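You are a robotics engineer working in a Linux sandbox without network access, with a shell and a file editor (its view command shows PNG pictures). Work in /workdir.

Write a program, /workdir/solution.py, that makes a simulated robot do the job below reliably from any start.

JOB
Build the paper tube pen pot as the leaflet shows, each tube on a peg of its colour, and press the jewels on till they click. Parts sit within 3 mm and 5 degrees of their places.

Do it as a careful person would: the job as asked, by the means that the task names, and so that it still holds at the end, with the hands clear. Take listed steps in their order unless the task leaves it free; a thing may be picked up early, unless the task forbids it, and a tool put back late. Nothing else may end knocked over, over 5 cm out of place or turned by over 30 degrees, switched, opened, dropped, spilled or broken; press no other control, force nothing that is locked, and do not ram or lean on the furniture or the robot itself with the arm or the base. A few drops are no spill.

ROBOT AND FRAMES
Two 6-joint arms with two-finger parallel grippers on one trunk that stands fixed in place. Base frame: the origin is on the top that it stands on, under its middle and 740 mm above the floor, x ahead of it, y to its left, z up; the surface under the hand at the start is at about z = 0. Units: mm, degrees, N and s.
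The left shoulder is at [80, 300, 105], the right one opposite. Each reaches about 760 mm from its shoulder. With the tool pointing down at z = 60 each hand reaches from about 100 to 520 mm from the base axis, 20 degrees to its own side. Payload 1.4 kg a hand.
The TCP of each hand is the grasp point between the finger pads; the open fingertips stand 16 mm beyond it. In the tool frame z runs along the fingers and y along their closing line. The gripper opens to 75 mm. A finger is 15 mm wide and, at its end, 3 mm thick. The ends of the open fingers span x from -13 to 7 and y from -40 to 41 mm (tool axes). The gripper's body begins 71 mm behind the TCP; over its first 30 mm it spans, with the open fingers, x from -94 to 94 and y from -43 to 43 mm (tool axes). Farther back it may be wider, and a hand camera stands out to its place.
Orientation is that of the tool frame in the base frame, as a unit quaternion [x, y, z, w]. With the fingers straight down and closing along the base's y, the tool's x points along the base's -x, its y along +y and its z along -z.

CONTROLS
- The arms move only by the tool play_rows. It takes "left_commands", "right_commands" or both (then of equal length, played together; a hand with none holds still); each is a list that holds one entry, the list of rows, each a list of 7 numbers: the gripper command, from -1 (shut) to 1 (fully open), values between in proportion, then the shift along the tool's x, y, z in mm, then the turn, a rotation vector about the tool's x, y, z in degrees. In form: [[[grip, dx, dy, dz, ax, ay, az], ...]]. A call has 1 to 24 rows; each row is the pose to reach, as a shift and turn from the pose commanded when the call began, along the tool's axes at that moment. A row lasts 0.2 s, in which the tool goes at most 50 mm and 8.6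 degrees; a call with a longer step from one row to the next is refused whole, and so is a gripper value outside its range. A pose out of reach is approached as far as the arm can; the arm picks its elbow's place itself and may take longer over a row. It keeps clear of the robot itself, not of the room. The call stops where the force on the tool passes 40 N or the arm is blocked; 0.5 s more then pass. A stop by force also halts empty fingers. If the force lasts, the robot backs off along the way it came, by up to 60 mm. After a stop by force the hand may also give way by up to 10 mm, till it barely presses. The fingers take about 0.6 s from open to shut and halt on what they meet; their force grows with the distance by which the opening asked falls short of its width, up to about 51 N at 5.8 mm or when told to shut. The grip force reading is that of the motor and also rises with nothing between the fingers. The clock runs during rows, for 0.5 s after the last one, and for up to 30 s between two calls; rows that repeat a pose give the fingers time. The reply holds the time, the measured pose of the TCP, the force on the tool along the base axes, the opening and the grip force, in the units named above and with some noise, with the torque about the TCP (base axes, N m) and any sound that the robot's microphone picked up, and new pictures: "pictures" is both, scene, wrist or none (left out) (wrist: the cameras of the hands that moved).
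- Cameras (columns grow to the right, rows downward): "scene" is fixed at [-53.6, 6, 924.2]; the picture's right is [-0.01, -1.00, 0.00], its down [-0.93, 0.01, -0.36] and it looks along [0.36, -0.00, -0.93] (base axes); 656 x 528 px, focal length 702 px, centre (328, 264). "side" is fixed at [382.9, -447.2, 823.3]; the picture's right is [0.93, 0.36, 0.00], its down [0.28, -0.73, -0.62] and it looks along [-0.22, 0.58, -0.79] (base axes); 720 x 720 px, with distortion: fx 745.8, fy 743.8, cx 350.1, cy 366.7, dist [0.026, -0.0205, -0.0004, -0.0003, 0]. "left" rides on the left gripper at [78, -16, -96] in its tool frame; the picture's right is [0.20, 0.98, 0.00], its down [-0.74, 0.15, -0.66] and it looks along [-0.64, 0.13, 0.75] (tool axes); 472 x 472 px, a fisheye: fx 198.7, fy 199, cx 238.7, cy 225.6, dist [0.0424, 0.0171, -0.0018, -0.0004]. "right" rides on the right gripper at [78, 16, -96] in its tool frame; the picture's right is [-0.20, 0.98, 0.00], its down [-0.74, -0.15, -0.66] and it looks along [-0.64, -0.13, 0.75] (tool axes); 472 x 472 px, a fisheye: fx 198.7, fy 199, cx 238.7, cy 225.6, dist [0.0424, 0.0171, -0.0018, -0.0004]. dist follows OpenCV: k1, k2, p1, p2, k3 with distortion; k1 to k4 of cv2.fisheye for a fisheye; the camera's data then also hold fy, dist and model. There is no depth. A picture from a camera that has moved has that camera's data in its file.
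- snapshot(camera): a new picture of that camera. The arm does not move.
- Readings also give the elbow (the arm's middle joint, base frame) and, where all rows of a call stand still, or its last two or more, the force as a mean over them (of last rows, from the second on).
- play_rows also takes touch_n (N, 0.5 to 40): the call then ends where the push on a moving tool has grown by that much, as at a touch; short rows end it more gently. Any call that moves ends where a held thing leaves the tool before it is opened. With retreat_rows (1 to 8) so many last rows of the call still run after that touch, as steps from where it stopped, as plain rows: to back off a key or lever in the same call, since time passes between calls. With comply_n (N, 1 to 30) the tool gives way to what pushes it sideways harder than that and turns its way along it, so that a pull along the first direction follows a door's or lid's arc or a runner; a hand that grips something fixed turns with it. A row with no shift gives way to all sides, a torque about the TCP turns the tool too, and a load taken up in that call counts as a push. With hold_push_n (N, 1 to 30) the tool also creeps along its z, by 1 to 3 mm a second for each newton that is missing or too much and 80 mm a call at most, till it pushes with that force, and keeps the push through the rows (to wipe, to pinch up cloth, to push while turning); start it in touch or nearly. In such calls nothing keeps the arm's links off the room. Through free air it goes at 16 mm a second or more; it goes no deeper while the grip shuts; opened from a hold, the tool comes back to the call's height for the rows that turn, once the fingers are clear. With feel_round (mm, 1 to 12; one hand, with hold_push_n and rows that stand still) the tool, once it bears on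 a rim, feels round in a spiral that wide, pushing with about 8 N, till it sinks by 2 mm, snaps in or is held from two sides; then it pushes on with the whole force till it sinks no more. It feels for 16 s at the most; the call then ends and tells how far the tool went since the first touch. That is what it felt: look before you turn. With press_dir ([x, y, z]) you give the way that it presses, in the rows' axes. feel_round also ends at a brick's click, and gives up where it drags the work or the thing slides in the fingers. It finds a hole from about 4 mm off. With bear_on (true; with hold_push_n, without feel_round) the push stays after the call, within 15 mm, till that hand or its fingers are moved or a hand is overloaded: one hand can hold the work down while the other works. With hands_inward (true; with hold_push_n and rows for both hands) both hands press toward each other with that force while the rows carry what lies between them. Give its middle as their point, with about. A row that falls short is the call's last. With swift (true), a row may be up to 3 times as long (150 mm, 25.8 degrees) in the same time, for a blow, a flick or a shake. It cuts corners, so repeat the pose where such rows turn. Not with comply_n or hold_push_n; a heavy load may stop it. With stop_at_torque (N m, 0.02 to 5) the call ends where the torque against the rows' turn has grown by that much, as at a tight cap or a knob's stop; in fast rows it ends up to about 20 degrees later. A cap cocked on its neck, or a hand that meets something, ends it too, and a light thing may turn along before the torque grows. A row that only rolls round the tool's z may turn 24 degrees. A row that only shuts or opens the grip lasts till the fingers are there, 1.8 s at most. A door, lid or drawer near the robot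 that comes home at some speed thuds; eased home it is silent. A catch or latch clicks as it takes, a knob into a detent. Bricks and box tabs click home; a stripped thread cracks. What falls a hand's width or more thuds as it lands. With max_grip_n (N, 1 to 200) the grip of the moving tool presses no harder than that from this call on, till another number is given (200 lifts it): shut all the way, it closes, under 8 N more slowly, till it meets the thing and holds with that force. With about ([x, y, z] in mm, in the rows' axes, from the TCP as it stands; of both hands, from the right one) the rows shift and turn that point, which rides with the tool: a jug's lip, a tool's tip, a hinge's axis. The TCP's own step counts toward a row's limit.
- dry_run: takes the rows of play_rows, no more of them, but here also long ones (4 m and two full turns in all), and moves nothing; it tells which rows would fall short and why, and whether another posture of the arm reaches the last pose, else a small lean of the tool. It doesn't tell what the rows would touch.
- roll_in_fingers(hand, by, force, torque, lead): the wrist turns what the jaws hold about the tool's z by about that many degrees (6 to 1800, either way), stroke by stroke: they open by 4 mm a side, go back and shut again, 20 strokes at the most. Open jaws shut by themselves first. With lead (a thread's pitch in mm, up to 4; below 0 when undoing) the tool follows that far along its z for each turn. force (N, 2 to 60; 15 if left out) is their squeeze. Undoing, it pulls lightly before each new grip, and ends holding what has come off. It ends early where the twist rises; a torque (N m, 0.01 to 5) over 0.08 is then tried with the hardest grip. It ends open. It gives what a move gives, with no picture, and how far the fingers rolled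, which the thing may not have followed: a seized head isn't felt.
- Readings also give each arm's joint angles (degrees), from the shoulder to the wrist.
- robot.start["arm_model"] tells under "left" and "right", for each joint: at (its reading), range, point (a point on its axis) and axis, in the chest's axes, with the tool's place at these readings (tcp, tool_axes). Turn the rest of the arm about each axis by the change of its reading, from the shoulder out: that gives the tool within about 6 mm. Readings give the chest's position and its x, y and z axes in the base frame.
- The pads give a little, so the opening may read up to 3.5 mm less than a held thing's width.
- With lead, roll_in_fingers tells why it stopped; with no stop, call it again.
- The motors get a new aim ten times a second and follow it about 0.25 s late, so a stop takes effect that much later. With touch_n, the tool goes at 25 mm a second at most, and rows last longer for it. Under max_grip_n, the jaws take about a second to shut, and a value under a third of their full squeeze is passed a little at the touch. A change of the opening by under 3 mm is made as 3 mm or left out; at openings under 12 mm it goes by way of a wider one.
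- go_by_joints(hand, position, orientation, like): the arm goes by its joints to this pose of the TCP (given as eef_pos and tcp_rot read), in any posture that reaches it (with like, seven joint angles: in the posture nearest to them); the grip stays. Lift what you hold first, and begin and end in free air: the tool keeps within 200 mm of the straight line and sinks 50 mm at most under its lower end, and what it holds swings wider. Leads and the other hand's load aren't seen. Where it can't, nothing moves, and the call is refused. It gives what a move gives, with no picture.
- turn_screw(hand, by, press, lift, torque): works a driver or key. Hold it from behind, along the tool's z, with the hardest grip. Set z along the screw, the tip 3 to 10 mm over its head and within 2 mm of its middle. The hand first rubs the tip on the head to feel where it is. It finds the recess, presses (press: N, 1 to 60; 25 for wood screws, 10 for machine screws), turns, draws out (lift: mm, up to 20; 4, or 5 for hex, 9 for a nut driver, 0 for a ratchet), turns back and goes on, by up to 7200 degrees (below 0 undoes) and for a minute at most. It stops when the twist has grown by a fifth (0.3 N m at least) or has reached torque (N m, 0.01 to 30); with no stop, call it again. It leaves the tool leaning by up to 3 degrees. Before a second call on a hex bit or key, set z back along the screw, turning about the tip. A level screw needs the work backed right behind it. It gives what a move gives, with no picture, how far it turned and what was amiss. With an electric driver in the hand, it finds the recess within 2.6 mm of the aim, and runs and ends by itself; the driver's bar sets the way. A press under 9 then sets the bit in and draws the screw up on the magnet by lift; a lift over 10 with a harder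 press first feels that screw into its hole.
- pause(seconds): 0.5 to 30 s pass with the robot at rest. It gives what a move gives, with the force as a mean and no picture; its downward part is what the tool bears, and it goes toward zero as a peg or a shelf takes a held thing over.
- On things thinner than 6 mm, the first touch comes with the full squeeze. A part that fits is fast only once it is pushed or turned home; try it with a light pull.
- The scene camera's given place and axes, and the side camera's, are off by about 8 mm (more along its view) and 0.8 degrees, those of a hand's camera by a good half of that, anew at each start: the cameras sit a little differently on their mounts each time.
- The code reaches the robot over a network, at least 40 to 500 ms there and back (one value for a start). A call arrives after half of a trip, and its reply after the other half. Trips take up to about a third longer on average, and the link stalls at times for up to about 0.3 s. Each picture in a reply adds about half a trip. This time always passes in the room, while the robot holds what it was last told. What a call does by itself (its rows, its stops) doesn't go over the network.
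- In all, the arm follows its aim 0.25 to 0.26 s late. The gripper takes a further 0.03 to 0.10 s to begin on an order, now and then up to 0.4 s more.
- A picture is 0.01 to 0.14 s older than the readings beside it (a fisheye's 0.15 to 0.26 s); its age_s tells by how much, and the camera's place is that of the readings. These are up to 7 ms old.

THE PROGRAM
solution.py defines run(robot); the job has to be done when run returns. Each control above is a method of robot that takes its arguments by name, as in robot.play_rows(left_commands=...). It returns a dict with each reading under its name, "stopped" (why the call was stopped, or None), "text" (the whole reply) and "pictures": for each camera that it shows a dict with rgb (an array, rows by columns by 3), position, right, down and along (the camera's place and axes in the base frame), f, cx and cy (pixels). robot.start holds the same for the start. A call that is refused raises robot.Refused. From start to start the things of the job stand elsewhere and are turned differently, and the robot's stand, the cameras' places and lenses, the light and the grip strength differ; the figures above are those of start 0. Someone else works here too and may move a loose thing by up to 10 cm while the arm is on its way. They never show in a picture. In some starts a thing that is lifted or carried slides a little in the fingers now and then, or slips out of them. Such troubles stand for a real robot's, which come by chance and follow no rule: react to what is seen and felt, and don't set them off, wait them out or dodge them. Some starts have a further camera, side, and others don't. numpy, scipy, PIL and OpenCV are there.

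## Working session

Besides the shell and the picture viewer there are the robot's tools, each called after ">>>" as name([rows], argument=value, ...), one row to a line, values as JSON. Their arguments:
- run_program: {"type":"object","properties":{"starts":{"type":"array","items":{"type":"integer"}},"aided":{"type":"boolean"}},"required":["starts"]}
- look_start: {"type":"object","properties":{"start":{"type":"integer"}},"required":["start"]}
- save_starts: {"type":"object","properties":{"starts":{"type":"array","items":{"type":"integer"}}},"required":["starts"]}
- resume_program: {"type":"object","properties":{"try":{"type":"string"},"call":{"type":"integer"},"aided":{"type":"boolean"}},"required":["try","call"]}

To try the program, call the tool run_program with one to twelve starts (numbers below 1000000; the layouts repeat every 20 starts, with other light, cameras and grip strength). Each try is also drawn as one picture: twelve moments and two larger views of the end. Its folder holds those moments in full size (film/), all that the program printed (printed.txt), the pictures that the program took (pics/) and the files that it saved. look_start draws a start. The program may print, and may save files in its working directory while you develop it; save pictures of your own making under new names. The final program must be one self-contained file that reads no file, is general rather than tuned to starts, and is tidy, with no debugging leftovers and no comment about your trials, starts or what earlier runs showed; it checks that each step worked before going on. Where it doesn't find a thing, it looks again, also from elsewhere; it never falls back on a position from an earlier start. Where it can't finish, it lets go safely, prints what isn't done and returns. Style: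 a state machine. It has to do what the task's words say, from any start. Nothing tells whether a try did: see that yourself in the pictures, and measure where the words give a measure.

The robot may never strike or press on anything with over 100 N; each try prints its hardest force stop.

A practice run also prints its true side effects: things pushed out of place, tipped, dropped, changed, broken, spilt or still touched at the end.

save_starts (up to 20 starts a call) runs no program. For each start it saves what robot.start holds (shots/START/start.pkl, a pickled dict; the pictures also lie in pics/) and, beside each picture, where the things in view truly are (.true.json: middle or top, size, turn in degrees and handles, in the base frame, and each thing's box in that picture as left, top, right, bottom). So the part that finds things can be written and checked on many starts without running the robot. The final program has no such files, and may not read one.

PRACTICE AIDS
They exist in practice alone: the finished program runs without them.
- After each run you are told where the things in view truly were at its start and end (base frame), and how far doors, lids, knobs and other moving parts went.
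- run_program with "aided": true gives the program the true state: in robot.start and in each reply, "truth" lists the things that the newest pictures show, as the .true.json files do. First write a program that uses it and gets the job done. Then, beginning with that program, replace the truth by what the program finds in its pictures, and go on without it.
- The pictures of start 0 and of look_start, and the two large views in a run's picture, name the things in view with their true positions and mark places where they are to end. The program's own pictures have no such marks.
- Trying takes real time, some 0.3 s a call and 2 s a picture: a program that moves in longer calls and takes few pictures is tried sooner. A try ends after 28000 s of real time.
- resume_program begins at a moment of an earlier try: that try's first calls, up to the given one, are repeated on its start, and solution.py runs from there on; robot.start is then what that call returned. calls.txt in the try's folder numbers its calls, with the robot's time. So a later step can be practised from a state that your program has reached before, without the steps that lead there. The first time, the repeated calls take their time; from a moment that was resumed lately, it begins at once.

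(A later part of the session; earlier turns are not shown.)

```bash
cd /workdir && sed -n 1,420p p7_states.py
```

```text
class Plan:
    """Which arm takes a part how, where the part goes, and how it sits in the fingers.

    A tight plan only gets the part out of a narrow place and sets it down where there is room.
    """

    def __init__(self, cost, arm, part, grip, lift, tight=False):
        self.cost, self.arm, self.part, self.grip, self.lift, self.tight = cost, arm, part, grip, lift, tight
        self.opening = part.narrow if tight else part.opening
        self.home, self.seat, self.turn = part.pose, None, 0.0
        self.hold = self.held = None
        self.slid, self.tries = False, 0

    def over(self, height):
        """The tool's pose this far up the way out from the grip."""
        tool = self.part.pose @ self.grip
        return shifted(tool, height * (way_out(tool) if self.tight else UP))


def way_out(tools):
    """The steepest way up along the pads' faces."""
    return unit(UP - tools[..., 2:3, 1] * tools[..., :3, 1])


def line_cost(space, tools, heights, margin=2.5):
    """The cost of going the way out from each tool pose."""
    flat = tools.reshape(-1, 4, 4)
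    total = np.zeros(len(flat))
    for height in sorted(heights, reverse=True):
        live = np.isfinite(total)
        if live.any():
            cost = space.cost(shifted(flat[live], height * way_out(flat[live])), 8.0 if height == max(heights) else margin)
            total[live] = np.maximum(total[live], cost)
    return total.reshape(tools.shape[:-2])


def sight_cost(space, tools, spots):
    """A cost for tool poses from which something stands before these spots."""
    spots, eyes = spots[..., None, :], (tools @ space.arm.mount)[..., None, :3, 3]
    sight = spots + np.linspace(0.1, 0.85, 16)[:, None] * (eyes - spots)
    return np.clip(2 - post_gaps(sight, space.posts).min(-1) / 4, 0, 3)


class Handling(Cell):
    """The moves and looks that the states are made of."""

    def __init__(self, robot):
        super().__init__(robot)
        self.plan, self.filled, self.shunned, self.cleared = None, {}, [], []

    def steps_left(self):
        """The leaflet's steps that aren't done: each its kind of part, the colour and the free seats."""
        steps = [(Tube, c, [i for i in range(12) if self.base.peg_colours[i] == c]) for c in COLOURS]
        steps += [(Rim, None, [0]), (Divider, None, [0]), (Jewel, None, range(4))]
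        steps = [(kind, colour, [i for i in seats if (kind, i) not in self.filled]) for kind, colour, seats in steps]
        return [step for step in steps if step[2]]

    def free_seats(self):
        return self.steps_left()[0][2]

    def seat_pose(self, kind, seat):
        if kind is Tube:
            return pose(self.base.pegs()[seat])
        if kind is Jewel:
            return pose(self.filled[Rim, 0].studs()[seat])
        return shifted(self.base.pose, (BASE_Z - MAT_Z + (kind is Rim) * (TUBE_LEN - RIM_COLLAR)) * UP)

    def target(self):
        """Where the held part is to go: to its seat, or with none, back to where it stood."""
        plan = self.plan
        return (plan.home if plan.seat is None else self.seat_pose(type(plan.part), plan.seat)) @ spun(plan.turn)

    def height(self):
        return self.plan.part.spot[2] - self.target()[2, 3]

    def tool_for(self, height, aside=0.0):
        """The tool's pose that holds the part at this height over its target, and this far outside it."""
        target = self.target()
        outward = unit((target[:3, 3] - self.base.spot) * [1, 1, 0])
        return shifted(target, height * UP + aside * outward) @ inverse(self.plan.held)

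    def identify(self, views):
        """Bring the list of loose parts up to date with these pictures."""
        self.parts = [part for part in self.parts if part.placed or (
            not isinstance(part, (Divider, Jewel)) and refit(part, views, 2, self.posts([part])) > 0.66)]
        for kind, find, count in ((Tube, find_tubes, 12), (Divider, find_dividers, 1), (Rim, find_rims, 1),
                                  (Jewel, find_jewels, 4)):
            for part in find(views, self.posts) if len(self.some(kind)) < count else ():
                if all(length((part.middle - p.middle)[:2]) > 15 for p in self.some(kind)):
                    self.parts.append(part)
                if len(self.some(kind)) == count:
                    break
        for colour in COLOURS:
            if sum(tube.colour == colour for tube in self.some(Tube)) < 4:
                self.parts += filter(None, [find_stray(views, colour, self.posts())])

    # -- planning

    def dislike(self, tools):
        """A cost for tool poses like those with which this step has failed."""
        eyes = apply(tools, [[80, 0, -100]])[..., 0, :]
        return sum(3 * np.exp(-(length(eyes - apply(t, [80, 0, -100])) / 45) ** 2) for t in self.shunned)

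    def put_costs(self, arm, parts, seats, ways, leeway=0.0):
        """For each seat, the cost of setting a part down on it with each of these tool poses (the part's frame)."""
        kind = type(parts[0])
        space = self.space(arm, kind.width + 13, parts + self.some(Rim) * (kind is Jewel))
        space.leeway = leeway
        places = np.array([self.seat_pose(kind, seat) for seat in seats]).reshape(-1, *[1] * (ways.ndim - 2), 4, 4)
        tools = places @ ways
        costs = line_cost(space, tools, kind.drop) + self.dislike(tools)
        return costs + sight_cost(space, tools, places[..., :3, 3]) if kind is Jewel else costs

    def take_costs(self, arm, part, ways, opening, lift, margin=2.5):
        """The cost of taking a part with each of these tool poses (the part's frame)."""
        space, tools = self.space(arm, opening, [part]), part.pose @ ways
        costs = line_cost(space, tools, lift, margin) + self.dislike(tools)
        return costs + sight_cost(space, tools, part.middle - 2 * UP) if isinstance(part, Jewel) else costs

    def weigh(self, arm, parts, seats, lift):
        """The best way for this arm to bring one of the parts to one of the seats."""
        kind = type(parts[0])
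        ways = spun(kind.turns)[:, None] @ kind.grips
        bias = np.abs(tilt_of(-kind.grips) - kind.pitch[0]) / kind.pitch[1]
        takes = np.array([self.take_costs(arm, part, ways, kind.opening, lift) for part in parts])
        takes[[part.fallen for part in parts]] = np.inf
        total = takes.min((0, 1)) + self.put_costs(arm, parts, seats, ways).min((0, 1)) + bias
        g = total.argmin()
        p, t = np.unravel_index(takes[..., g].argmin(), takes.shape[:2])
        return Plan(total[g], arm, parts[p], ways[t, g], lift)

    def resting_places(self, arm, part):
        """Poses on the mat with room all round.

        A fallen tube may also lie across before the robot, handy to stand up; a toppled jewel is tipped as far as
        the hand can tip.
        """
        spots = grid(np.arange(30, 190, 30), span(180, 30), [MAT_Z])
        room = np.min([post_gaps(spots, self.posts([part])), length(spots[:, :2]) - 85]
                      + [length(spots - other.middle) - 80 for other in self.parts if other.fallen and other is not part], 0)
        spots = pose(spots[room >= min(30 + length(part.balls[:, :2]).max() + part.balls[0, 3], np.sort(room)[-6])])
        if part.fallen and isinstance(part, Jewel):
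            axes = tool_axes(*grid(np.arange(0, 360, 15), [-35, -28, 34, 41]).T) @ self.plan.held[:3, :3]
            return part.laid(spots[:, None, :3, 3], axes).reshape(-1, 4, 4)
        if part.fallen and isinstance(part, Tube):
            lying = spots @ spun(arm.ahead) @ pose([0, TUBE_LEN / 2, TUBE_R], turn([90, 0, 0]))
            spots = np.vstack([spots, lying])[:, None] @ part.ends
        return (spots[..., None, :, :] @ spun(part.turns)).reshape(-1, 4, 4)

    def unhandy(self, jewel, homes):
        """In which of these poses a jewel would fall on its side so that no hand could tip it further."""
        tools = pose(apply(homes, [jewel.high / 2 * UP])[:, 0]) @ spun(heading_of(homes))
        tools = tools @ pose(axes=tool_axes([172, 188], [38, 38]))[:, None] @ inverse(TIPS)
        costs = [line_cost(self.space(arm, jewel.narrow, [jewel]), tools, (0, 40)).max(0) for arm in self.arms]
        return (tilt_of(homes) > jewel.steady) & np.isinf(costs).all(0)

    def rest_costs(self, arm, part, homes, ways, heights):
        """For each of these tool poses (the part's frame), the cost of setting the part down in each of the homes."""
        costs = line_cost(self.space(arm, part.width + 13, [part]), homes @ ways[:, None], heights)
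        costs += length(homes[:, :2, 3] - [130, 0]) / 150 + tilt_of(homes[:, None] @ part.ends).min(1) / 3
        return costs + 6 * self.unhandy(part, homes) if part.fallen and isinstance(part, Jewel) else costs

    def weigh_tight(self, arm, part):
        """The way with the most room for this arm to get a part out of a narrow place, or a fallen one on its feet."""
        ways = part.tight_grips()
        if part.fallen and isinstance(part, Jewel):
            bias = tilt_of(-ways) / 3
        else:
            homes = self.chance.permutation(self.resting_places(arm, part))[:300]
            bias = self.rest_costs(arm, part, homes, ways[0], part.lift[:-1]).min(1) / 2 + 4 * (part.pose @ ways)[..., 2, 2]
        for lift, margin in [(lift, m) for m in (3.5, 2.0, 0.7, -1.0) for lift in (part.lift, part.lift[:-1])]:
            costs = self.take_costs(arm, part, ways, part.narrow, lift, margin) + bias - 2 * margin
            if np.isfinite(costs.min()):
                break
        return Plan(costs.min(), arm, part, ways.reshape(-1, 4, 4)[costs.argmin()], lift, tight=True)

    def make_room(self, parts):
        """A tight plan for one of these parts, or else for a loose tube that may be in its way."""
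        others = [tube for tube in self.some(Tube) if not tube.placed and tube not in parts + self.cleared]
        others.sort(key=lambda tube: length(tube.spot - parts[0].middle))
        for group in [parts] + [[tube] for tube in others[:2]]:
            plan = min((self.weigh_tight(arm, part) for arm in self.arms for part in group), key=lambda p: p.cost)
            if np.isfinite(plan.cost):
                self.cleared.append(plan.part)
                break
        return plan

    # -- looking

    def resight(self, part, views):
        """Make sure that a loose part still stands where it stood, and refine its place, unless the pot hides it."""
        posts = self.posts([part])
        views = [view for view in views if in_sight(part, view, posts)]
        if views and min(refit(part, views, 4, posts), rate(part, views[-1], posts)) < 0.45:
            raise Trouble(f"the {part.name} isn't where it was")
        if isinstance(part, Rim):
            turn_to_studs(part, views, 10)

    def holds(self):
        plan = self.plan
        return plan.arm.shut and abs(plan.arm.opening + 1 - plan.part.width) < min(3.5, plan.part.width / 2)

    def watch(self, view, clear=True):
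        """Find how the part sits in the fingers now; only clear of the pot does a picture tell a slide for sure."""
        plan = self.plan
        part, posts = plan.part, self.posts([plan.part])
        if not self.holds():
            raise Trouble(f"the {part.name} left the fingers")
        part.pose = view.tool @ plan.hold.pose
        other, gain = plan.hold.slide(view, posts)
        slid = gain > 0.06 and (clear or isinstance(part, Rim))
        if gain > 0.16 and not slid:
            raise Trouble(f"the {part.name} seems to have slid in the fingers")
        part.pose = other if slid else part.pose
        found = fit(part, [view], part.play * (1 + slid), view.tool @ PADS, posts=posts)[0]
        if length(apply(found, part.balls[:, :3]) - apply(part.pose, part.balls[:, :3])).max() > 0.5:
            part.pose = found
        if isinstance(part, Rim):
            turn_to_studs(part, [view], 15)
        if slid:
            plan.hold, plan.slid = Hold(part, view, posts), True
        plan.held = inverse(view.tool) @ part.pose

    def follow_base(self, view):
        """The base has a little play between its stops; one picture corrects its place only in part."""
        base = self.base
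        found = fit(base, [view], 0.5 * base.free, posts=self.posts([base]))[0]
        base.pose = nudged(base.pose, 0.3 * gap(base.pose, found))

    def follow_rim(self, view):
        """Find the rim on the pot, and by its bare studs, while the held jewel hides none, how it is turned."""
        rim = self.filled[Rim, 0]
        rim.pose = shifted(rim.pose, (self.seat_pose(Rim, 0)[2, 3] - rim.spot[2]) * UP)
        posts = self.posts([self.base, rim] + self.some(Tube))
        if refit(rim, [view], 3, posts) < 0.4:
            raise Trouble("the rim isn't seen on the pot")
        if self.height() > 13:
            turn_to_studs(rim, [view], 10, self.free_seats(), self.posts([self.base, rim, self.plan.part] + self.some(Tube)))

    def follow_crown(self, view):
        """Find the rim with its jewels; returns its right pose, and how far that lies off for a jewel at the worst."""
        rim = self.filled[Rim, 0]
        crown = Crown(rim, {self.plan.seat} | {seat for kind, seat in self.filled if kind is Jewel})
        if refit(crown, [view], 3, self.filled[Divider, 0].posts()) > 0.4:
            rim.pose = crown.pose
        rights = [gap(rim.pose, self.seat_pose(Rim, 0) @ spun(a)) * [1, 1, 0, 0, 0, 1] for a in rim.turns]
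        right = nudged(rim.pose, min(rights, key=length))
        return right, length(apply(right, STUDS) - rim.studs()).max()

    def look(self, view):
        self.watch(view, clear=False)
        if isinstance(self.plan.part, Jewel) and self.plan.seat is not None and not self.plan.arm.clicked:
            self.follow_rim(view)

    def find_placed(self, views):
        """Fit the part that was let go; returns how well its outline lies and whether it is in its place."""
        part = self.plan.part
        part.pose = self.target()
        if isinstance(part, Divider):
            return refit_top(part, views), self.height() < 5
        part.pose, quality = fit(part, views, np.array([0.7, 0.7, 3, 0.5, 0.5, 0.5]), search=part.misfits,
                                 posts=self.posts([part]))
        if isinstance(part, Rim):
            turn_to_studs(part, views, 15)
        miss = gap(self.target(), part.pose)
        return quality, isinstance(part, Jewel) or (length(miss[:2]) < 2.6 and miss[2] < 3 and length(miss[3:]) < 3.5)

    # -- moving

    def settle(self, arm, goal, within=0.8, **options):
        """Move to goal(view), looking anew after each move, till the tool is there."""
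        target = goal(None)
        for _ in range(5):
            why = arm.go([target], **options)
            if why:
                raise Trouble(f"the {arm.name} hand was stopped: {why}")
            target = goal(arm.see())
            miss = gap(arm.tool, target)
            if length(miss[:3] * [1, 1, 0.6]) < within and length(miss[3:]) < 0.8:
                break

    def bring(self, height, aside=0.0):
        """Carry the part through free air to this height over its target."""
        plan = self.plan
        load = np.c_[apply(plan.held, plan.part.balls[:, :3]), plan.part.balls[:, 3]]
        self.travel(plan.arm, self.tool_for(height, aside), self.space(plan.arm, None, [plan.part], load))
        view = plan.arm.see()
        self.watch(view)
        return view

    def hover(self, height, aside=0.0, within=0.8, offset=(0, 0, 0)):
        def goal(view):
            if view:
                self.look(view)
            return shifted(self.tool_for(height, aside), offset)

        self.settle(self.plan.arm, goal, within, speed=15, touch_n=8)

    def sink(self, height, touch=6.0, speed=4.0, offset=(0, 0, 0)):
        """Lower the part to this height over its target; returns the height at which it has stopped."""
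        arm = self.plan.arm
        arm.go([shifted(self.tool_for(height), offset)], speed=speed, touch_n=touch)
        self.look(arm.see())
        return self.height()

    def press(self, arm):
        """Press straight down, harder by steps till a click is heard, and ease off."""
        give, pressed = arm.chain.give(arm.read), 0
        while not arm.clicked and pressed < 42 and arm.reading("contact_force")[2] < 29:
            step = 6 if pressed else 12
            if arm.play([nudged(arm.read, step * give)], speed=3, rest=3, look=False, slack=30):
                pressed = 0
                break
            pressed += step
        arm.play([nudged(arm.read, -pressed * give)], speed=5, slack=30)

    def let_go(self):
        plan = self.plan
        plan.arm.play([], opening=plan.part.width + 13, rest=3, look=False)
        plan.hold = plan.held = None
        plan.arm.go([shifted(plan.arm.tool, 20 * UP), shifted(plan.arm.tool, 45 * UP)], speed=12)

    @staticmethod
    def rise(arm):
        """Take the hand up, clear of the parts if its reach allows."""
        tools = shifted(arm.tool, np.arange(10.0, 150, 10)[:, None] * way_out(arm.tool))
        reach = np.cumprod(arm.posture(tools)[0] > 1).astype(bool) & (tools[:, 2, 3] < 260)
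        if reach.any():
            arm.go(tools[reach][-1:], speed=20)


class Job(Handling):
    """The state machine: each state is a method that returns the next one, or raises Trouble."""

    PATIENCE = 9

    def __init__(self, robot):
        super().__init__(robot)
        self.failures, self.trouble = 0, None

    def work(self, state):
        while state:
            try:
                state = state()
            except (Trouble, self.robot.Refused, np.linalg.LinAlgError) as trouble:
                self.failures += 1
                if self.failures <= self.PATIENCE:
                    self.trouble, state = trouble, self.recover
                else:
                    state = {1: self.give_up, 2: self.finish}.get(self.failures - self.PATIENCE, self.report)

    def begin(self):
        """Find the mat with the fixed cameras."""
        found = {c: find_mat(self.snapshot(c)) for c in ("scene", "side") if c in self.robot.start["pictures"]}
        found = {camera: poses for camera, poses in found.items() if poses}
        if not found:
            raise Trouble("the mat isn't seen")
        mats = [mat for mat, _ in found.values()]
        apart = gap(mats[0], mats[-1])
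        mat = nudged(mats[0], apart / 2 * (length(apart) < 35))
        self.arms = [Arm(self.robot, name, mat) for name in ("left", "right")]
        self.fixed = dict([(camera, eye) for camera, (_, eye) in found.items()][:1])
        return self.survey

    def survey(self):
        """Calibrate the hands' cameras and find the kit."""
        views = []
        for arm in self.arms:
            views += self.calibrate(arm, 30.0 * bool(self.failures))
            self.park(arm)
        views += self.overview()
        self.base = find_base(views)
        if self.base is None:
            raise Trouble("the pot's base isn't seen")
        self.identify(views)
        self.fixtures += [post(t.spot, t.spot, 7, MAT_Z + 30) for t in self.some(Tube)]
        for card in self.some(Divider):
            self.fixtures += [post(*apply(card.pose, [[x, -18, 0], [x, 18, 0]]), 4, MAT_Z + 22) for x in (-4, 4)]
        return self.choose

    def search(self):
        """Look for the loose parts anew."""
        views, self.plan = [], None
        for arm in sorted(self.arms, key=lambda a: length(a.tool[:2, 3])):
            self.park(self.other(arm))
            views += self.look_over(arm, arm.see, 30.0)
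            self.park(arm)
        views += self.overview()
        refit(self.base, views, 3, self.posts([self.base]))
        self.identify(views)
        return self.choose

    def choose(self):
        """Pick the next part, the arm and the grip."""
        if not self.steps_left():
            return self.finish
        kind, colour, seats = self.steps_left()[0]
        parts = [part for part in self.some(kind) if part.colour == colour and not part.placed]
        parts = [part for part in parts if length(apply(part.pose, part.balls[:, :3])[:, :2]).min() < BASE_HALF] or parts
        last, self.plan = self.plan and self.plan.arm, None
        if not parts:
            raise Trouble(f"no {kind.name} for this step is seen")
        plans = [self.weigh(arm, parts, seats, kind.lift) for arm in self.arms]
        if last and min(p.cost for p in plans) > 5:
            self.park(last)
            plans = [self.weigh(arm, parts, seats, kind.lift) for arm in self.arms]
        if not np.isfinite(min(p.cost for p in plans)):
            plans = [self.weigh(arm, parts, seats, kind.lift[:-1]) for arm in self.arms]
        plan = min(plans, key=lambda p: p.cost + 1.0 * (p.arm is not last))
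        if not np.isfinite(plan.cost) and kind is not Divider and self.failures < self.PATIENCE:
            self.failures += 1
            plan = self.make_room(parts)
        if not np.isfinite(plan.cost):
            raise Trouble(f"no arm can bring a {kind.name} to its place")
        self.plan = plan
        return self.choose if self.park(self.other(plan.arm)) and plan.arm is not last else self.approach

    def approach(self):
```

```bash
cd /workdir && sed -n 420,664p p7_states.py; cat p6_job.py
```

```text
    def approach(self):
        """Bring the open fingers over the part."""
        plan = self.plan
        arm, part = plan.arm, plan.part
        top = min(plan.lift[-1], 62) if isinstance(part, Tube) and not part.fallen else plan.lift[-1]
        top = top if plan.seat is None else 45
        if arm.opening > plan.opening + 12:
            arm.play([], opening=plan.opening, rest=3, look=False)
        self.travel(arm, plan.over(top), self.space(arm, max(arm.opening, plan.opening)), opening=plan.opening)
        views = [arm.see()]
        self.resight(part, views)

        def above(view):
            if view:
                self.resight(part, views + [view])
            return plan.over(height)

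        for height, within in ((min(70, top), 2.0), (30, 1.0), (15, 0.8)) if plan.tight else ((30, 2.0),):
            self.settle(arm, above, within, speed=25, **{"touch_n": 10} if plan.tight else {})
        return self.grasp

    def grasp(self):
        """Close the fingers on the part, and lift it unless it is only to be set right in its seat."""
        plan = self.plan
        arm, part, posts = plan.arm, plan.part, self.posts([plan.part])

        def onto(view):
            if view and in_sight(part, view, posts) and rate(part, view, posts) < 0.3:
                raise Trouble(f"the {part.name} isn't between the fingers")
            return plan.over(0)

        self.settle(arm, onto, 1.2, speed=8, touch_n=10)
        arm.play([], opening=0, rest=3, max_grip_n=part.squeeze)
        view, arm.clicked = arm.see(), part.placed
        if not self.holds():
            raise Trouble(f"the fingers missed the {part.name}")
        if in_sight(part, view, posts):
            refit(part, [view], 3, posts)
        plan.hold = Hold(part, view, posts)
        plan.held = plan.hold.pose
        if plan.seat is not None:
            return self.fitting()
        plan.home = part.pose
        arm.go([shifted(arm.tool, plan.over(h)[:3, 3] - plan.over(0)[:3, 3]) for h in plan.lift[1:]], speed=20)
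        self.watch(arm.see())
        return self.put_down if plan.tight else self.carry

    def carry(self):
        """Bring the part over the free seat that suits the arm best."""
        plan = self.plan
        part, seats, held = plan.part, self.free_seats(), plan.held
        if plan.slid and part.regrip and self.failures < 3:
            raise BadGrip(f"the {part.name} slid in the fingers")
        for leeway in (0.0, 1.0, 2.0):
            costs = self.put_costs(plan.arm, [part], seats, spun(part.turns) @ inverse(held), leeway)
            if np.isfinite(costs.min()):
                break
        else:
            self.shunned.append(plan.home @ plan.grip)
            raise BadGrip(f"the {part.name} sits too askew in the fingers")
        s, t = np.unravel_index(costs.argmin(), costs.shape)
        plan.seat, plan.turn, hold = seats[s], part.turns[t], plan.hold
        view = self.bring(part.drop[-1], 7 * isinstance(part, Tube))
        self.follow_base(view)
        return self.fitting() if plan.hold is hold else self.carry

    def fitting(self):
        states = {Tube: self.slip_on, Rim: self.lay_on, Divider: self.feed_in, Jewel: self.press_on}
        return self.true_up if self.plan.part.placed else states[type(self.plan.part)]

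    def slip_on(self):
        """Slip the tube over its peg, far enough for the peg to guide it home."""
        if self.height() > 60:
            self.hover(100, 7, 3.0)
            self.hover(50, 7, 4.0)
        for offset in np.vstack([np.zeros((2, 3)), circle(2, 0, 3)]):
            self.hover(41, 0, 1.2, offset)
            if self.sink(20, offset=offset) < 27:
                if self.plan.tries:
                    self.sink(10, offset=offset)
                return self.release
        raise Trouble("the tube doesn't go on its peg")

    def lay_on(self):
        """Lay the rim on the tubes, its collar between them, allowing for how it shifts as it touches."""
        self.hover(13)
        offset = np.zeros(3)
        for within in (1.4, 1.4, 1.8, 2.2):
            self.hover(3, offset=offset)
            self.sink(-1.5, offset=offset)
            miss = gap(self.plan.part.pose, self.target())
            if length(miss[:3] * [1, 1, 0.7]) < within and length(miss[3:]) < 2:
                return self.release
            offset = np.clip(offset + miss[:3] * [0.4, 0.4, 0], -1.2, 1.2)
        raise Trouble("the rim doesn't sit on the tubes")

    def feed_in(self):
        """Feed the divider down through the rim's hole."""
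        ahead = unit(-self.plan.arm.tool[:3, 0] * [1, 1, 0])
        for along in (-0.7, -0.7, -3, 1.5):
            if self.height() > 50:
                self.hover(110, within=1.0, offset=along * ahead)
                self.sink(42, offset=along * ahead)
        if self.height() > 50:
            raise Trouble("the divider doesn't go through the rim")
        return self.slide_in

    def slide_in(self):
        """Feel for the slot, and slide the divider far enough into it to drop home."""
        for offset in [(0, 0), (0, 0), (-2.5, 0), (2.5, 0), (0, -2), (0, 2)] @ self.base.pose[:3, :2].T:
            self.hover(42, within=1.0, offset=offset)
            if self.sink(-1, offset=offset) < 13:
                return self.release
        self.hover(42)
        self.hover(110, within=3.0)
        raise Trouble("the divider doesn't go in its slot")

    def press_on(self):
        """Set the jewel on its stud, feeling for it ahead, back and aside, and press till it clicks."""
        arm = self.plan.arm
        ahead = unit(-arm.tool[:3, 0] * [1, 1, 0])
        spots = np.array([(0.2, 0), (0.2, 0), (1.4, 0), (-1, 0), (0.2, 1.2), (0.2, -1.2), (2.6, 0), (-2.2, 0)])
        for k, offset in enumerate(spots @ [ahead, np.cross(UP, ahead)]):
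            if k % 2 == 0:
                self.hover(16, within=1.5)
            self.hover(7.5, within=0.6, offset=offset)
            if self.sink(0, 4, 2, offset) < 2.6:
                self.press(arm)
            if arm.clicked:
                return self.true_up
        raise Trouble("the jewel doesn't click on")

    def true_up(self):
        """The jewel is fast on the rim: by it, set the rim right on the tubes."""
        arm, rim = self.plan.arm, self.filled[Rim, 0]
        last = sum(len(seats) for _, _, seats in self.steps_left()) < 2
        for within in (0.9, 0.9, 1.1, 1.3, 1.5) if last else (1.8, 2.0, 2.2):
            right, miss = self.follow_crown(arm.see())
            if miss < within:
                break
            arm.go([right @ inverse(rim.pose) @ arm.tool], speed=2, rest=3, touch_n=8)
            rim.pose = right
        return self.release

    def release(self):
        self.let_go()
        return self.check

    def check(self):
        """See that the part is in its place, from up to three sides; if it is a little off, take hold of it again."""
        plan = self.plan
        arm, part, views = plan.arm, plan.part, [plan.arm.see()]
        crooked = arm.clicked and self.follow_crown(views[0])[1] > 1.5
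        while True:
            quality, right = self.find_placed(views)
            if quality > (0.35 if arm.clicked else 0.55) and right:
                part.placed, self.filled[type(part), plan.seat] = True, part
                self.failures, self.shunned, self.cleared = 0, [], []
                if self.steps_left() or not crooked:
                    return self.choose
                break
            if len(views) == 3 or not self.peer(arm, part.spot, shun=views):
                break
            views.append(arm.see())
        if quality > 0.55 and plan.tries < 4:
            plan.tries += 1
            return self.approach
        if part.placed:
            return self.finish
        raise Trouble(f"the {part.name} isn't in its place")

    def put_down(self):
        """Set the part down where there is room; after a bad grip, any but a jewel goes back to where it stood."""
        plan = self.plan
        arm, part, plan.seat, plan.turn = plan.arm, plan.part, None, 0.0
        if plan.tight or isinstance(part, Jewel):
            homes, heights = self.resting_places(arm, part), part.lift[:-1]
        else:
            homes, heights = plan.home @ spun(part.turns), plan.lift
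        costs = self.rest_costs(arm, part, homes, inverse(plan.held)[None], heights)
        if np.isfinite(costs.min()):
            plan.home = homes[costs.argmin()]
            self.bring(heights[-1])
            self.hover(40, within=1.5)
            self.sink(-2, 5)
        else:
            plan.held = inverse(plan.grip)
            self.shunned.append(plan.home @ plan.grip)
            self.travel(arm, self.tool_for(plan.lift[-1]), self.space(arm, None, [part]))
            arm.go([self.tool_for(0)], speed=8, touch_n=5)
        self.let_go()
        part.pose = max(plan.home @ part.ends, key=lambda t: t[2, 2])
        if self.failures > self.PATIENCE:
            return self.finish
        return self.search if isinstance(part, Divider) or (isinstance(part, Jewel) and part.tilt > 1) else self.choose

    def recover(self):
        """After trouble: try again with the part that is held, or else look for the parts anew."""
        plan = self.plan
        if plan is None:
            return self.search if self.base else self.survey if self.arms else self.begin
        arm, part = plan.arm, plan.part
        self.park(self.other(arm))
        if plan.hold and self.holds():
            if isinstance(part, Jewel) and arm.clicked:
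                return self.release
            if not isinstance(self.trouble, BadGrip):
                self.shunned.append(arm.tool)
            plan.tries += 1
            self.rise(arm)
            self.watch(arm.see())
            return self.put_down if isinstance(self.trouble, BadGrip) or plan.tight or plan.tries > 2 else self.carry
        self.shunned.append(part.pose @ plan.grip)
        arm.play([], opening=plan.opening, rest=2, look=False)
        plan.hold = plan.held = None
        self.rise(arm)
        return self.search

    def give_up(self):
        plan = self.plan
        if plan and plan.hold and self.holds() and not plan.arm.clicked:
            self.rise(plan.arm)
            return self.put_down
        return self.finish

    def finish(self):
        """Leave the work with empty hands."""
        plan = self.plan
        if plan and plan.arm.shut:
            plan.arm.go([shifted(plan.arm.tool, (MAT_Z + 10 - plan.arm.tool[2, 3]) * UP)], speed=8, touch_n=4)
            self.let_go()
            self.rise(plan.arm)
        for arm in sorted(self.arms, key=lambda a: -length(a.tool[:2, 3])):
            self.park(arm)
        return self.report

    def report(self):
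        left = [f"{len(seats)} {colour + ' ' if colour else ''}{kind.name}" for kind, colour, seats in self.steps_left()
                ] if self.base else ["everything"]
        print(f"Not done: {', '.join(left)} ({self.trouble})." if left else "The pen pot is built.")


def run(robot):
    job = Job(robot)
    job.work(job.begin)


# ---------------------------------------------------------------- the job

class Cell:
    """The two arms and what is known of the kit."""

    def __init__(self, robot):
        self.robot, self.arms, self.fixed = robot, [], {}
        self.base, self.parts, self.fixtures = None, [], []
        self.chance = np.random.default_rng(0)

    def other(self, arm):
        return self.arms[arm is self.arms[0]]

    def some(self, kind):
        return [part for part in self.parts if isinstance(part, kind)]

    def posts(self, skip=()):
        if self.base is None:
            return [post([u, -200], [u, 200], 60, MAT_Z + CARD_LEN) for u in (-10, 100)]
        return self.fixtures + [p for part in [self.base] + self.parts if part not in skip for p in part.posts()]

    def space(self, arm, opening=None, skip=(), load=None):
        return Space(arm, self.other(arm), self.posts(skip), arm.opening if opening is None else opening, load)

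    def snapshot(self, camera):
        return View(self.robot.snapshot(camera=camera)["pictures"][camera])

    def overview(self):
        """New pictures of those fixed cameras that are near enough to tell the parts."""
        views = []
        for camera, place in self.fixed.items():
            if length(place[:3, 3]) < 1450:
                view = self.snapshot(camera).at(place)
                found = GridMarks(view).best(view.eye[None], view.pose[None, :3, :3], least=0.4)
                views.append(view if found is None else view.at(found[0]))
        return views

    def travel(self, arm, goal, space=None, margin=8.0, **options):
        why = arm.go((space or self.space(arm)).route(goal, margin), slack=15.0, **options)
        if why:
            raise Trouble(f"the {arm.name} arm was stopped on its way: {why}")

    def visit(self, arm, tools, costs, margin, **options):
        """Go to the best of these poses that a free way leads to; returns whether there was one."""
        space = self.space(arm)
        for k in np.argsort(costs)[:16:3]:
            if np.isfinite(costs[k]):
                try:
                    route = space.route(tools[k], margin)
                except Trouble:
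                    continue
                why = arm.go(route, slack=25.0, **options)
                if why:
                    raise Trouble(f"the {arm.name} arm was stopped on its way: {why}")
                return True
        return False

    def peer(self, arm, spot, margin=12.0, shun=(), **options):
        """Take the hand's camera over spot, on another side than in the views to shun; returns whether it got there."""
        picks = grid([0, -40, 40], [0, -40, 40], np.arange(0, 360, 20), [12, 22, 34])
        tools = pose(np.c_[picks[:, :2] + spot[:2], np.full(len(picks), 200)], tool_axes(picks[:, 2], picks[:, 3]))
        costs = self.space(arm).cost(tools, margin + 5) + length(picks[:, :2]) / 40 + picks[:, 3] / 30
        for view in shun:
            costs += 8 * np.exp(-(length((tools @ arm.mount)[:, :2, 3] - view.eye[:2]) / 90) ** 2)
        return self.visit(arm, tools, costs, margin, **options)

    def park(self, arm):
        """Take the arm as far from the work and from the other arm as it can go; returns whether it had to move."""
        space = self.space(arm)
        picks = grid(arm.ahead + arm.side * np.arange(-120, 46, 15), [210, 250, 290], [215, 260], [0], [-20, -32], [0])
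        tools = space.tools_at(picks)
        costs = (space.cost(tools, 15.0) / 10 - length(tools[:, :2, 3] - [30, 0]) / 50 + picks[:, 1] / 60
                 + np.maximum(45 - between(link_balls(arm.posture(tools)[2]), space.other), 0) / 5)
        there = (costs[length(tools[:, :3, 3] - arm.tool[:3, 3]) < 30] < costs.min() + 0.3).any()
        return not there and self.visit(arm, tools, costs, 12.0, look=False)

    def look_over(self, arm, take, vary):
        """Go over the arm's half of the mat; returns the pictures that take() gives on the way."""
        spots = np.array([[140, 140], [0, 170], [20, 30], [150, 20]]) * [1, arm.side] + self.chance.uniform(-vary, vary, (4, 2))
        return [take() for spot in spots if self.peer(arm, spot, 20.0, opening=75)]

    def calibrate(self, arm, vary):
        views = self.look_over(arm, arm.picture, vary)
        if not views or not arm.calibrate(views):
            raise Trouble(f"the {arm.name} camera doesn't see its fingers")
        for view in views:
            arm.posed(view, wide=True)
        return [arm.posed(view, wide=True) for view in views]
```

```bash
cd /workdir && cat ex3.py; cat t63.py; grep -n -iE "heard" runs/038*/out.txt | tail -20; ls runs | tail -30
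```

```text
from pot import *
import pot, pickle, time, traceback
np.set_printoptions(suppress=True,linewidth=220,precision=1)
LOG=[]; OUT=[]; J=[None]; T=[0]; N=[0]; SNAP={}; MOVES=[]; STATE=['']; T0=time.process_time()
def say(*a): OUT.append(f'{T[0]:.0f}s #{N[0]} '+' '.join(map(str,a)))
def keep(tag,v,*extra):
    w=copy.copy(v); w.rgb=cv2.imencode('.png',v.rgb.astype(np.uint8))[1]; w.smooth=w.logs=None; w.call=N[0]; LOG.append((tag,w,None,None)+extra)
def dump():
    say('cpu',round(time.process_time()-T0))
    pickle.dump(LOG,open('log.pkl','wb')); pickle.dump(SNAP,open('snap.pkl','wb')); pickle.dump(MOVES,open('moves.pkl','wb')); open('out.txt','w').write('\n'.join(OUT)+'\n')
class P(pickle.Pickler):
    def persistent_id(self,o):
        if o is ROBOT[0]: return 'robot'
        if isinstance(o,dict) and 'rgb' in o: return 'picture'
class U(pickle.Unpickler):
    def persistent_load(self,k): return ROBOT[0] if k=='robot' else None
ROBOT=[None]
def snap(j,state):
    import io
    b=io.BytesIO(); P(b).dump(j); SNAP[N[0]]=(state,b.getvalue())
def restore(robot,folder,call):
    import io
    ROBOT[0]=robot
    state,b=pickle.load(open(f'/workdir/runs/{folder}/snap.pkl','rb'))[call]
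    j=U(io.BytesIO(b)).load(); J[0]=j; N[0]=call
    for a in j.arms:
        d=a.drift
        if not hasattr(d,'stand'):
            k=d.SPREAD*(d.weights@d.terms); d.hand=nudged(np.eye(4),k[9:15]); d.stand=nudged(pose(d.MIDDLE),k[15:])@pose(-d.MIDDLE)
    return j,state
def spy(robot):
    ROBOT[0]=robot
    play,shot=robot.play_rows,robot.snapshot
    def f(**k):
        r=play(**k); T[0]=r['time_s']; N[0]+=1
        x=[l[:150] for l in r['text'].split('\n') if not l.startswith(('left_','right_','chest','time','left joints','right joints','head pan','stops so far'))]
        n='left' if 'left_commands' in k else 'right'
        MOVES.append((N[0],STATE[0],n,k,{a:b for a,b in r.items() if a!='pictures'}))
        if x or STATE[0]=='press_on' and k['pictures']=='none': say('   TEXT',x,r[n+'_contact_force'])
        return r
    def g(**k):
        N[0]+=1; return shot(**k)
    robot.play_rows,robot.snapshot=f,g
    see=Arm.posed
    def s(self,*a,**k):
        v=see(self,*a,**k); j=J[0]; p=j.plan
        v.read=self.read; v.arm=self.name
        keep(STATE[0],v,copy.deepcopy((j.base,j.parts,j.fixtures)),j.parts.index(p.part) if p and p.part in j.parts else None,p and p.held)
        if not v.sure: say('   grid lost',len(LOG)-1)
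        return v
    Arm.posed=s
    sc=Cell.overview
    def s2(self):
        vs=sc(self); j=J[0]
        for v in vs: keep('scene',v,copy.deepcopy((j.base,j.parts,j.fixtures)),None,None)
        return vs
    Cell.overview=s2
    def wrapm(name,after,cls=Handling):
        old=getattr(cls,name)
        def g(self,*a,**k):
            pre=self.plan and self.plan.held
            r=old(self,*a,**k); after(self,pre,r,a); return r
        setattr(cls,name,g)
    sl=Hold.slide
    def sl2(self,view,posts):
        r=sl(self,view,posts); GAIN[0]=r[1]; return r
    Hold.slide=sl2
    def aw(j,pre,r,a):
        p=j.plan; st=j.target()
        say(f'    watch v{len(LOG)-1} d={gap(pre,p.held)} gain={GAIN[0]:.2f}{" SLID" if p.slid else ""} op={p.arm.opening} off={p.part.spot-st[:3,3]} tilt={p.part.tilt:.1f} F={p.arm.reading("contact_force")}')
    wrapm('watch',aw)
    def ar(j,pre,r,a): say('      rim',gap(j.seat_pose(Rim,0),j.filled[Rim,0].pose),'off',j.plan.part.spot-j.seat_pose(Jewel,j.plan.seat)[:3,3])
    wrapm('follow_rim',ar)
    def ac(j,pre,r,a): say(f'      crown v{len(LOG)-1}',gap(r[0],j.filled[Rim,0].pose),'miss',r[1].round(1))
    wrapm('follow_crown',ac)
    def ap(j,pre,r,a): say(f'  placed v{len(LOG)-1}',gap(j.target(),j.plan.part.pose),round(r[0],2),r[1])
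    wrapm('find_placed',ap)
    for name in [n for n in STATES if hasattr(Job,n)]:
        def mk(name):
            old=getattr(Job,name)
            def g(self):
                STATE[0]=name
                if name in SNAPS: snap(self,name)
                if name in HOOK: HOOK[name](self)
                try: r=old(self)
                except Exception as e:
                    say('TROUBLE in',name,repr(e),f'v{len(LOG)-1}'); raise
                p=self.plan
                if name in ('survey','search'): say(name,[(x.name[0],*np.r_[x.middle[:2],x.tilt,x.heading if x.fallen else 0].round().astype(int).tolist()) for x in self.parts if x.name!='tube' and not x.placed],len(self.some(Tube)),f'v{len(LOG)-1}')
                if name=='choose' and p and r==self.approach:
                    t=p.part.pose@p.grip; c=self.space(p.arm)._polar(t)
                    say(f'CHOOSE {p.arm.name} {p.part.colour or ""} {p.part.name} at {p.part.spot[:2]} cost {p.cost:.1f} rel {c[3]:.0f} pitch {-c[4]:.0f}')
                if name=='carry': say(f'  carry seat {p.seat} turn {p.turn}')
                if name in ('put_down','recover','give_up'): say('STATE',name,'->',r.__name__)
                return r
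            g.__name__=name
            setattr(Job,name,g)
        mk(name)
    init=Job.__init__
    def i2(self,*a,**k): J[0]=self; self.plan=None; init(self,*a,**k)
    Job.__init__=i2
GAIN=[0]; HOOK={}
STATES=('begin','survey','choose','approach','grasp','carry','slip_on','lay_on','feed_in','slide_in','press_on','release','check','finish','recover','search','true_up','inspect','give_up','put_down','report')
SNAPS=('choose','search','recover','lay_on','feed_in','slide_in','press_on','inspect','carry','finish')
def dev(robot,go):
    spy(robot)
    try: go(robot)
    except Exception: say(traceback.format_exc()[-900:]); print(traceback.format_exc()[-120:])
    finally: dump()
def resume(robot,folder,call):
    j,state=restore(robot,folder,call); j.work(getattr(j,state))
from ex3 import *
import glob,collections
C=collections.Counter()
for f in sorted(glob.glob('runs/0[23]*/moves.pkl')):
    if f[5:8]<'025': continue
    M=pickle.load(open(f,'rb')); seq=[]; out=[]
    for i,m in enumerate(M):
        r=m[4]; n=m[2]
        if m[1]=='press_on' and m[3]['pictures']=='none' and m[3].get('touch_n') is None:
            seq.append((r[n+'_contact_force'][2],r.get('heard'),r[n+'_eef_pos'][2]))
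        elif seq:
            out.append('/'.join(f'{x[0]:.0f}' for x in seq)+('' if seq[-1][1] else 'X')+f'>{r[n+"_contact_force"][2]:.0f}'); C[len(seq),bool(seq[-1][1])]+=1; seq=[]
    if out: print(f[5:-10],' '.join(out))
print(sorted(C.items()))
24:938s #446    TEXT ['heard: thud', 'stopped in row 9 (right hand): the held thing left the tool; the commanded pose is now the measured one'] [2.6, 0.5, 0.5]
53:1054s #497    TEXT ['heard: snap'] [0.1, -1.9, 32.1]
54:1056s #498    TEXT ['heard: pop'] [1.2, -1.0, 0.4]
030_start152
030_start153
030_start154
030_start155
030_start156
030_start157
030_start158
030_start159
030_start160
030_start161
030_start162
031_start158
032_start152
033_start153
034_start156
035_start160
036_start163
036_start164
036_start165
036_start166
036_start167
036_start168
036_start169
036_start170
036_start171
036_start173
036_start175
036_start178
037_start171
038_start171
```

```bash
cd /workdir && sed -n 20,70p runs/038*/out.txt; cat runs/038*/printed.txt | tail; python t63.py | tail -50; ls runs/038*; ls runs/038*/film
```

```text
884s #426     watch v56 d=[-0.  0.  0.  0. -0.  0.] gain=0.00 op=16.8 off=[0.2 0.2 4.1] tilt=27.0 F=[-1.0, 0.1, -1.5]
888s #428 STATE put_down -> search
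920s #439 search [('j', 122, -96, 0, 0)] 12 v65
920s #439 CHOOSE right  jewel at [122.  -95.9] cost 2.6 rel -1 pitch 14
938s #446    TEXT ['heard: thud', 'stopped in row 9 (right hand): the held thing left the tool; the commanded pose is now the measured one'] [2.6, 0.5, 0.5]
938s #446 TROUBLE in grasp Trouble('the jewel left the fingers') v71
940s #448 STATE recover -> search
971s #459 search [('j', 130, -95, 0, 0)] 12 v80
971s #459 CHOOSE right  jewel at [130.1 -94.9] cost 2.9 rel 45 pitch 14
981s #462 TROUBLE in approach Trouble("the jewel isn't where it was") v82
984s #464 STATE recover -> search
1014s #475 search [('j', 157, -142, 0, 0)] 12 v91
1014s #475 CHOOSE right  jewel at [ 157.2 -141.7] cost 3.2 rel -54 pitch 14
1034s #484     watch v99 d=[ 0.  0.  0. -0. -0. -0.] gain=0.01 op=16.8 off=[  0.4  -0.9 130.5] tilt=0.2 F=[-0.9, -1.0, 0.0]
1036s #485     watch v100 d=[-0.  0.  0.  0. -0. -0.] gain=0.00 op=16.8 off=[-1.5  0.1 27.1] tilt=0.4 F=[0.0, 0.1, 1.0]
1036s #485   carry seat 0 turn 45.0
1038s #486     watch v101 d=[0. 0. 0. 0. 0. 0.] gain=0.01 op=16.8 off=[-1.6 -0.3 14.7] tilt=0.2 F=[1.0, 0.0, 0.6]
1038s #486       rim [  1.2   0.4  -0.1  -0.   -0.3 -88.8] off [-2.5 -1.3 14.7]
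1039s #487     watch v102 d=[ 0. -0. -0. -0. -0. -0.] gain=0.00 op=16.8 off=[ 0.8  0.1 18.8] tilt=0.4 F=[-1.1, -0.5, 0.1]
1039s #487       rim [  1.2   0.3   0.1  -0.   -0.3 -91.6] off [ 2.2  1.6 18.7]
1040s #488     watch v103 d=[-0. -0.  0.  0.  0.  0.] gain=0.00 op=16.8 off=[ 1.1  0.  14.7] tilt=0.2 F=[0.1, 0.6, -0.2]
1040s #488       rim [  1.2   0.4   0.   -0.   -0.3 -91. ] off [ 0.8 -0.3 14.7]
1041s #489     watch v104 d=[ 0.  0.  0. -0. -0. -0.] gain=0.00 op=16.8 off=[ 0.5 -0.5  7.7] tilt=0.2 F=[0.3, 1.2, 0.3]
1041s #489       rim [  1.2   0.5  -0.   -0.   -0.3 -91. ] off [ 0.5 -0.7  7.7]
1042s #490     watch v105 d=[ 0.  0.  0. -0.  0. -0.] gain=0.00 op=16.8 off=[ 0.6 -0.3  8.1] tilt=0.3 F=[-0.5, -0.6, -1.9]
1042s #490       rim [  1.4   0.4  -0.   -0.   -0.3 -91. ] off [ 0.4 -0.2  8.1]
1044s #491     watch v106 d=[ 0. -0. -0.  0. -0.  0.] gain=0.00 op=16.8 off=[0.1 1.  1.3] tilt=0.2 F=[1.3, 0.3, 0.1]
1044s #491       rim [  1.1   0.8   0.   -0.   -0.3 -91. ] off [0.4 0.7 1.2]
1046s #492    TEXT [] [-1.0, -0.7, 11.9]
1048s #493    TEXT [] [-0.4, -0.2, 17.5]
1049s #494    TEXT [] [0.4, -2.4, 22.2]
1051s #495    TEXT [] [-0.7, -1.6, 25.4]
1052s #496    TEXT [] [0.2, -0.7, 26.7]
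1054s #497    TEXT ['heard: snap'] [0.1, -1.9, 32.1]
1056s #498    TEXT ['heard: pop'] [1.2, -1.0, 0.4]
1056s #498       crown v107 [ 1.3  0.8  0.  -0.  -0.   0.7] miss 2.0
1057s #499       crown v108 [ 1.3  0.8  0.   0.  -0.   0.5] miss 1.9
1059s #500       crown v109 [ 0.9  0.9  0.  -0.  -0.   0.4] miss 1.6
1060s #501       crown v110 [ 0.1  0.7  0.  -0.  -0.   0.1] miss 0.8
1064s #503       crown v111 [0.8 0.5 0.  0.  0.  0.5] miss 1.3
1064s #503   placed v111 [ 0.1 -0.1  0.3 -0.  -0.   0. ] 0.83 True
1068s #504 cpu 47
The pen pot is built.
025_start117 11/15>0 9>-1 8>0 13>-1
025_start69 11/16>-1 9/14>0 11/15>-0 8>-1
025_start74 6/10>0 11/17>0 13/14>-1 11/16>2
025_start75 10/16>2 9/14/19/21/23>0 10/13>-0 11/12>-0
025_start76 10/14>1 12/14>1 10/16>-0 10>-0
025_start77 13>-0 10>-0 12/15>-1 8>-1
025_start78 12/15>1 12/16>-1 11>-1 11/18>-0
025_start79 10/15>-1 13>1 11>-0 11/16>-2
025_start88 8/11>-0 10/14>-2 10/16>-0 8/12>2
025_start93 10/15>-1 11/16>-0 12/13>0 12>-1
026_start88 9/18>-0 12/13>-0 10/15>4 9>-1
028_start140 10/14>0 14>0 10/15>-1 9/14>-0
028_start141 11>0 13/16>-1 9/14>0 10/15>0
028_start142 12/19>-2 13>1 11>-0 10>-0
028_start143 10/14>0 10/16>-0 11/17>-1 11>2
028_start144 11/13>-1 11/14>1 10/13>0 11/15>-1
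028_start145 10/15>-0 11/18/22/24/26/33>0 10>0 12>0
028_start146 12/14>-1 10/15>1 11/13>-1 12/14>1
028_start147 9/16>-1 10/14>-0 13/16>-0 12/16>-1
028_start149 12/18>-1 10/16>1 9>-2 9/15>0
028_start150 9>0 10/16>0 12>1 11/14>-0
028_start151 13/17>1 13>1 12>2 10/16>-1
030_start148 11>-0 11/16>-0 12/14>-1 7/14>0
030_start152 11/15>-0 10>-1 14>1 10>-0
030_start153 9>-0 9>0 13>3 11/14>-0
030_start154 12>-2 11/15>-0 9/15>-1 11>-2
030_start156 11/15>-1 11/13>0 8>-1 10/14>1
030_start157 12/14/22/23/26/30>0 11/15>1 11>0 10>-0
030_start159 10/14>-1 12/17>0 11>-1 10/15>-0
030_start160 10>0 10/12>-0 11/19>0 10/15>-1
030_start161 10>1 12/15>-0 9/16>-0 10/17>1
030_start162 10/16>-0 12/15>0 12/15>-1 13>2
036_start163 11/14>-1 12/12>-2 9/13>1 11/12>0
036_start164 13/17>-0 9/15>0 10/13>-1 12/15>-0
036_start165 12/15>-0 12/15>0 11/17>-1 12>-1
036_start166 9/14>0 10/16>0 10>2 9>1
036_start168 12/15>0 11/16>-1 10/12>-0 9/13>-1
036_start169 12/19>2 10/13>-2 9>2 9/16>-1
036_start170 11/16>-0 9/15>0 10/13>-1 10/17>-0
036_start171 8>2 11/16>-0 10>1
036_start173 11/16>1 10/13>-1 14>2 12/13>-0
036_start175 10/15>-0 9/15>-1 11/16>-1 11>2
036_start178 10/18>-0 9/14>-0 13/14>-0 12>-1
038_start171 12/18/22/25/27/32>0
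[((1, True), 51), ((2, True), 117), ((5, True), 1), ((6, True), 3)]
calls.txt
film
film.png
log.pkl
moves.pkl
out.txt
pics
printed.txt
snap.pkl
solution.py
00_703s.png
01_736s.png
02_775s.png
03_816s.png
04_837s.png
05_881s.png
06_920s.png
07_971s.png
08_971s.png
09_1014s.png
10_1069s.png
11_1069s.png
```

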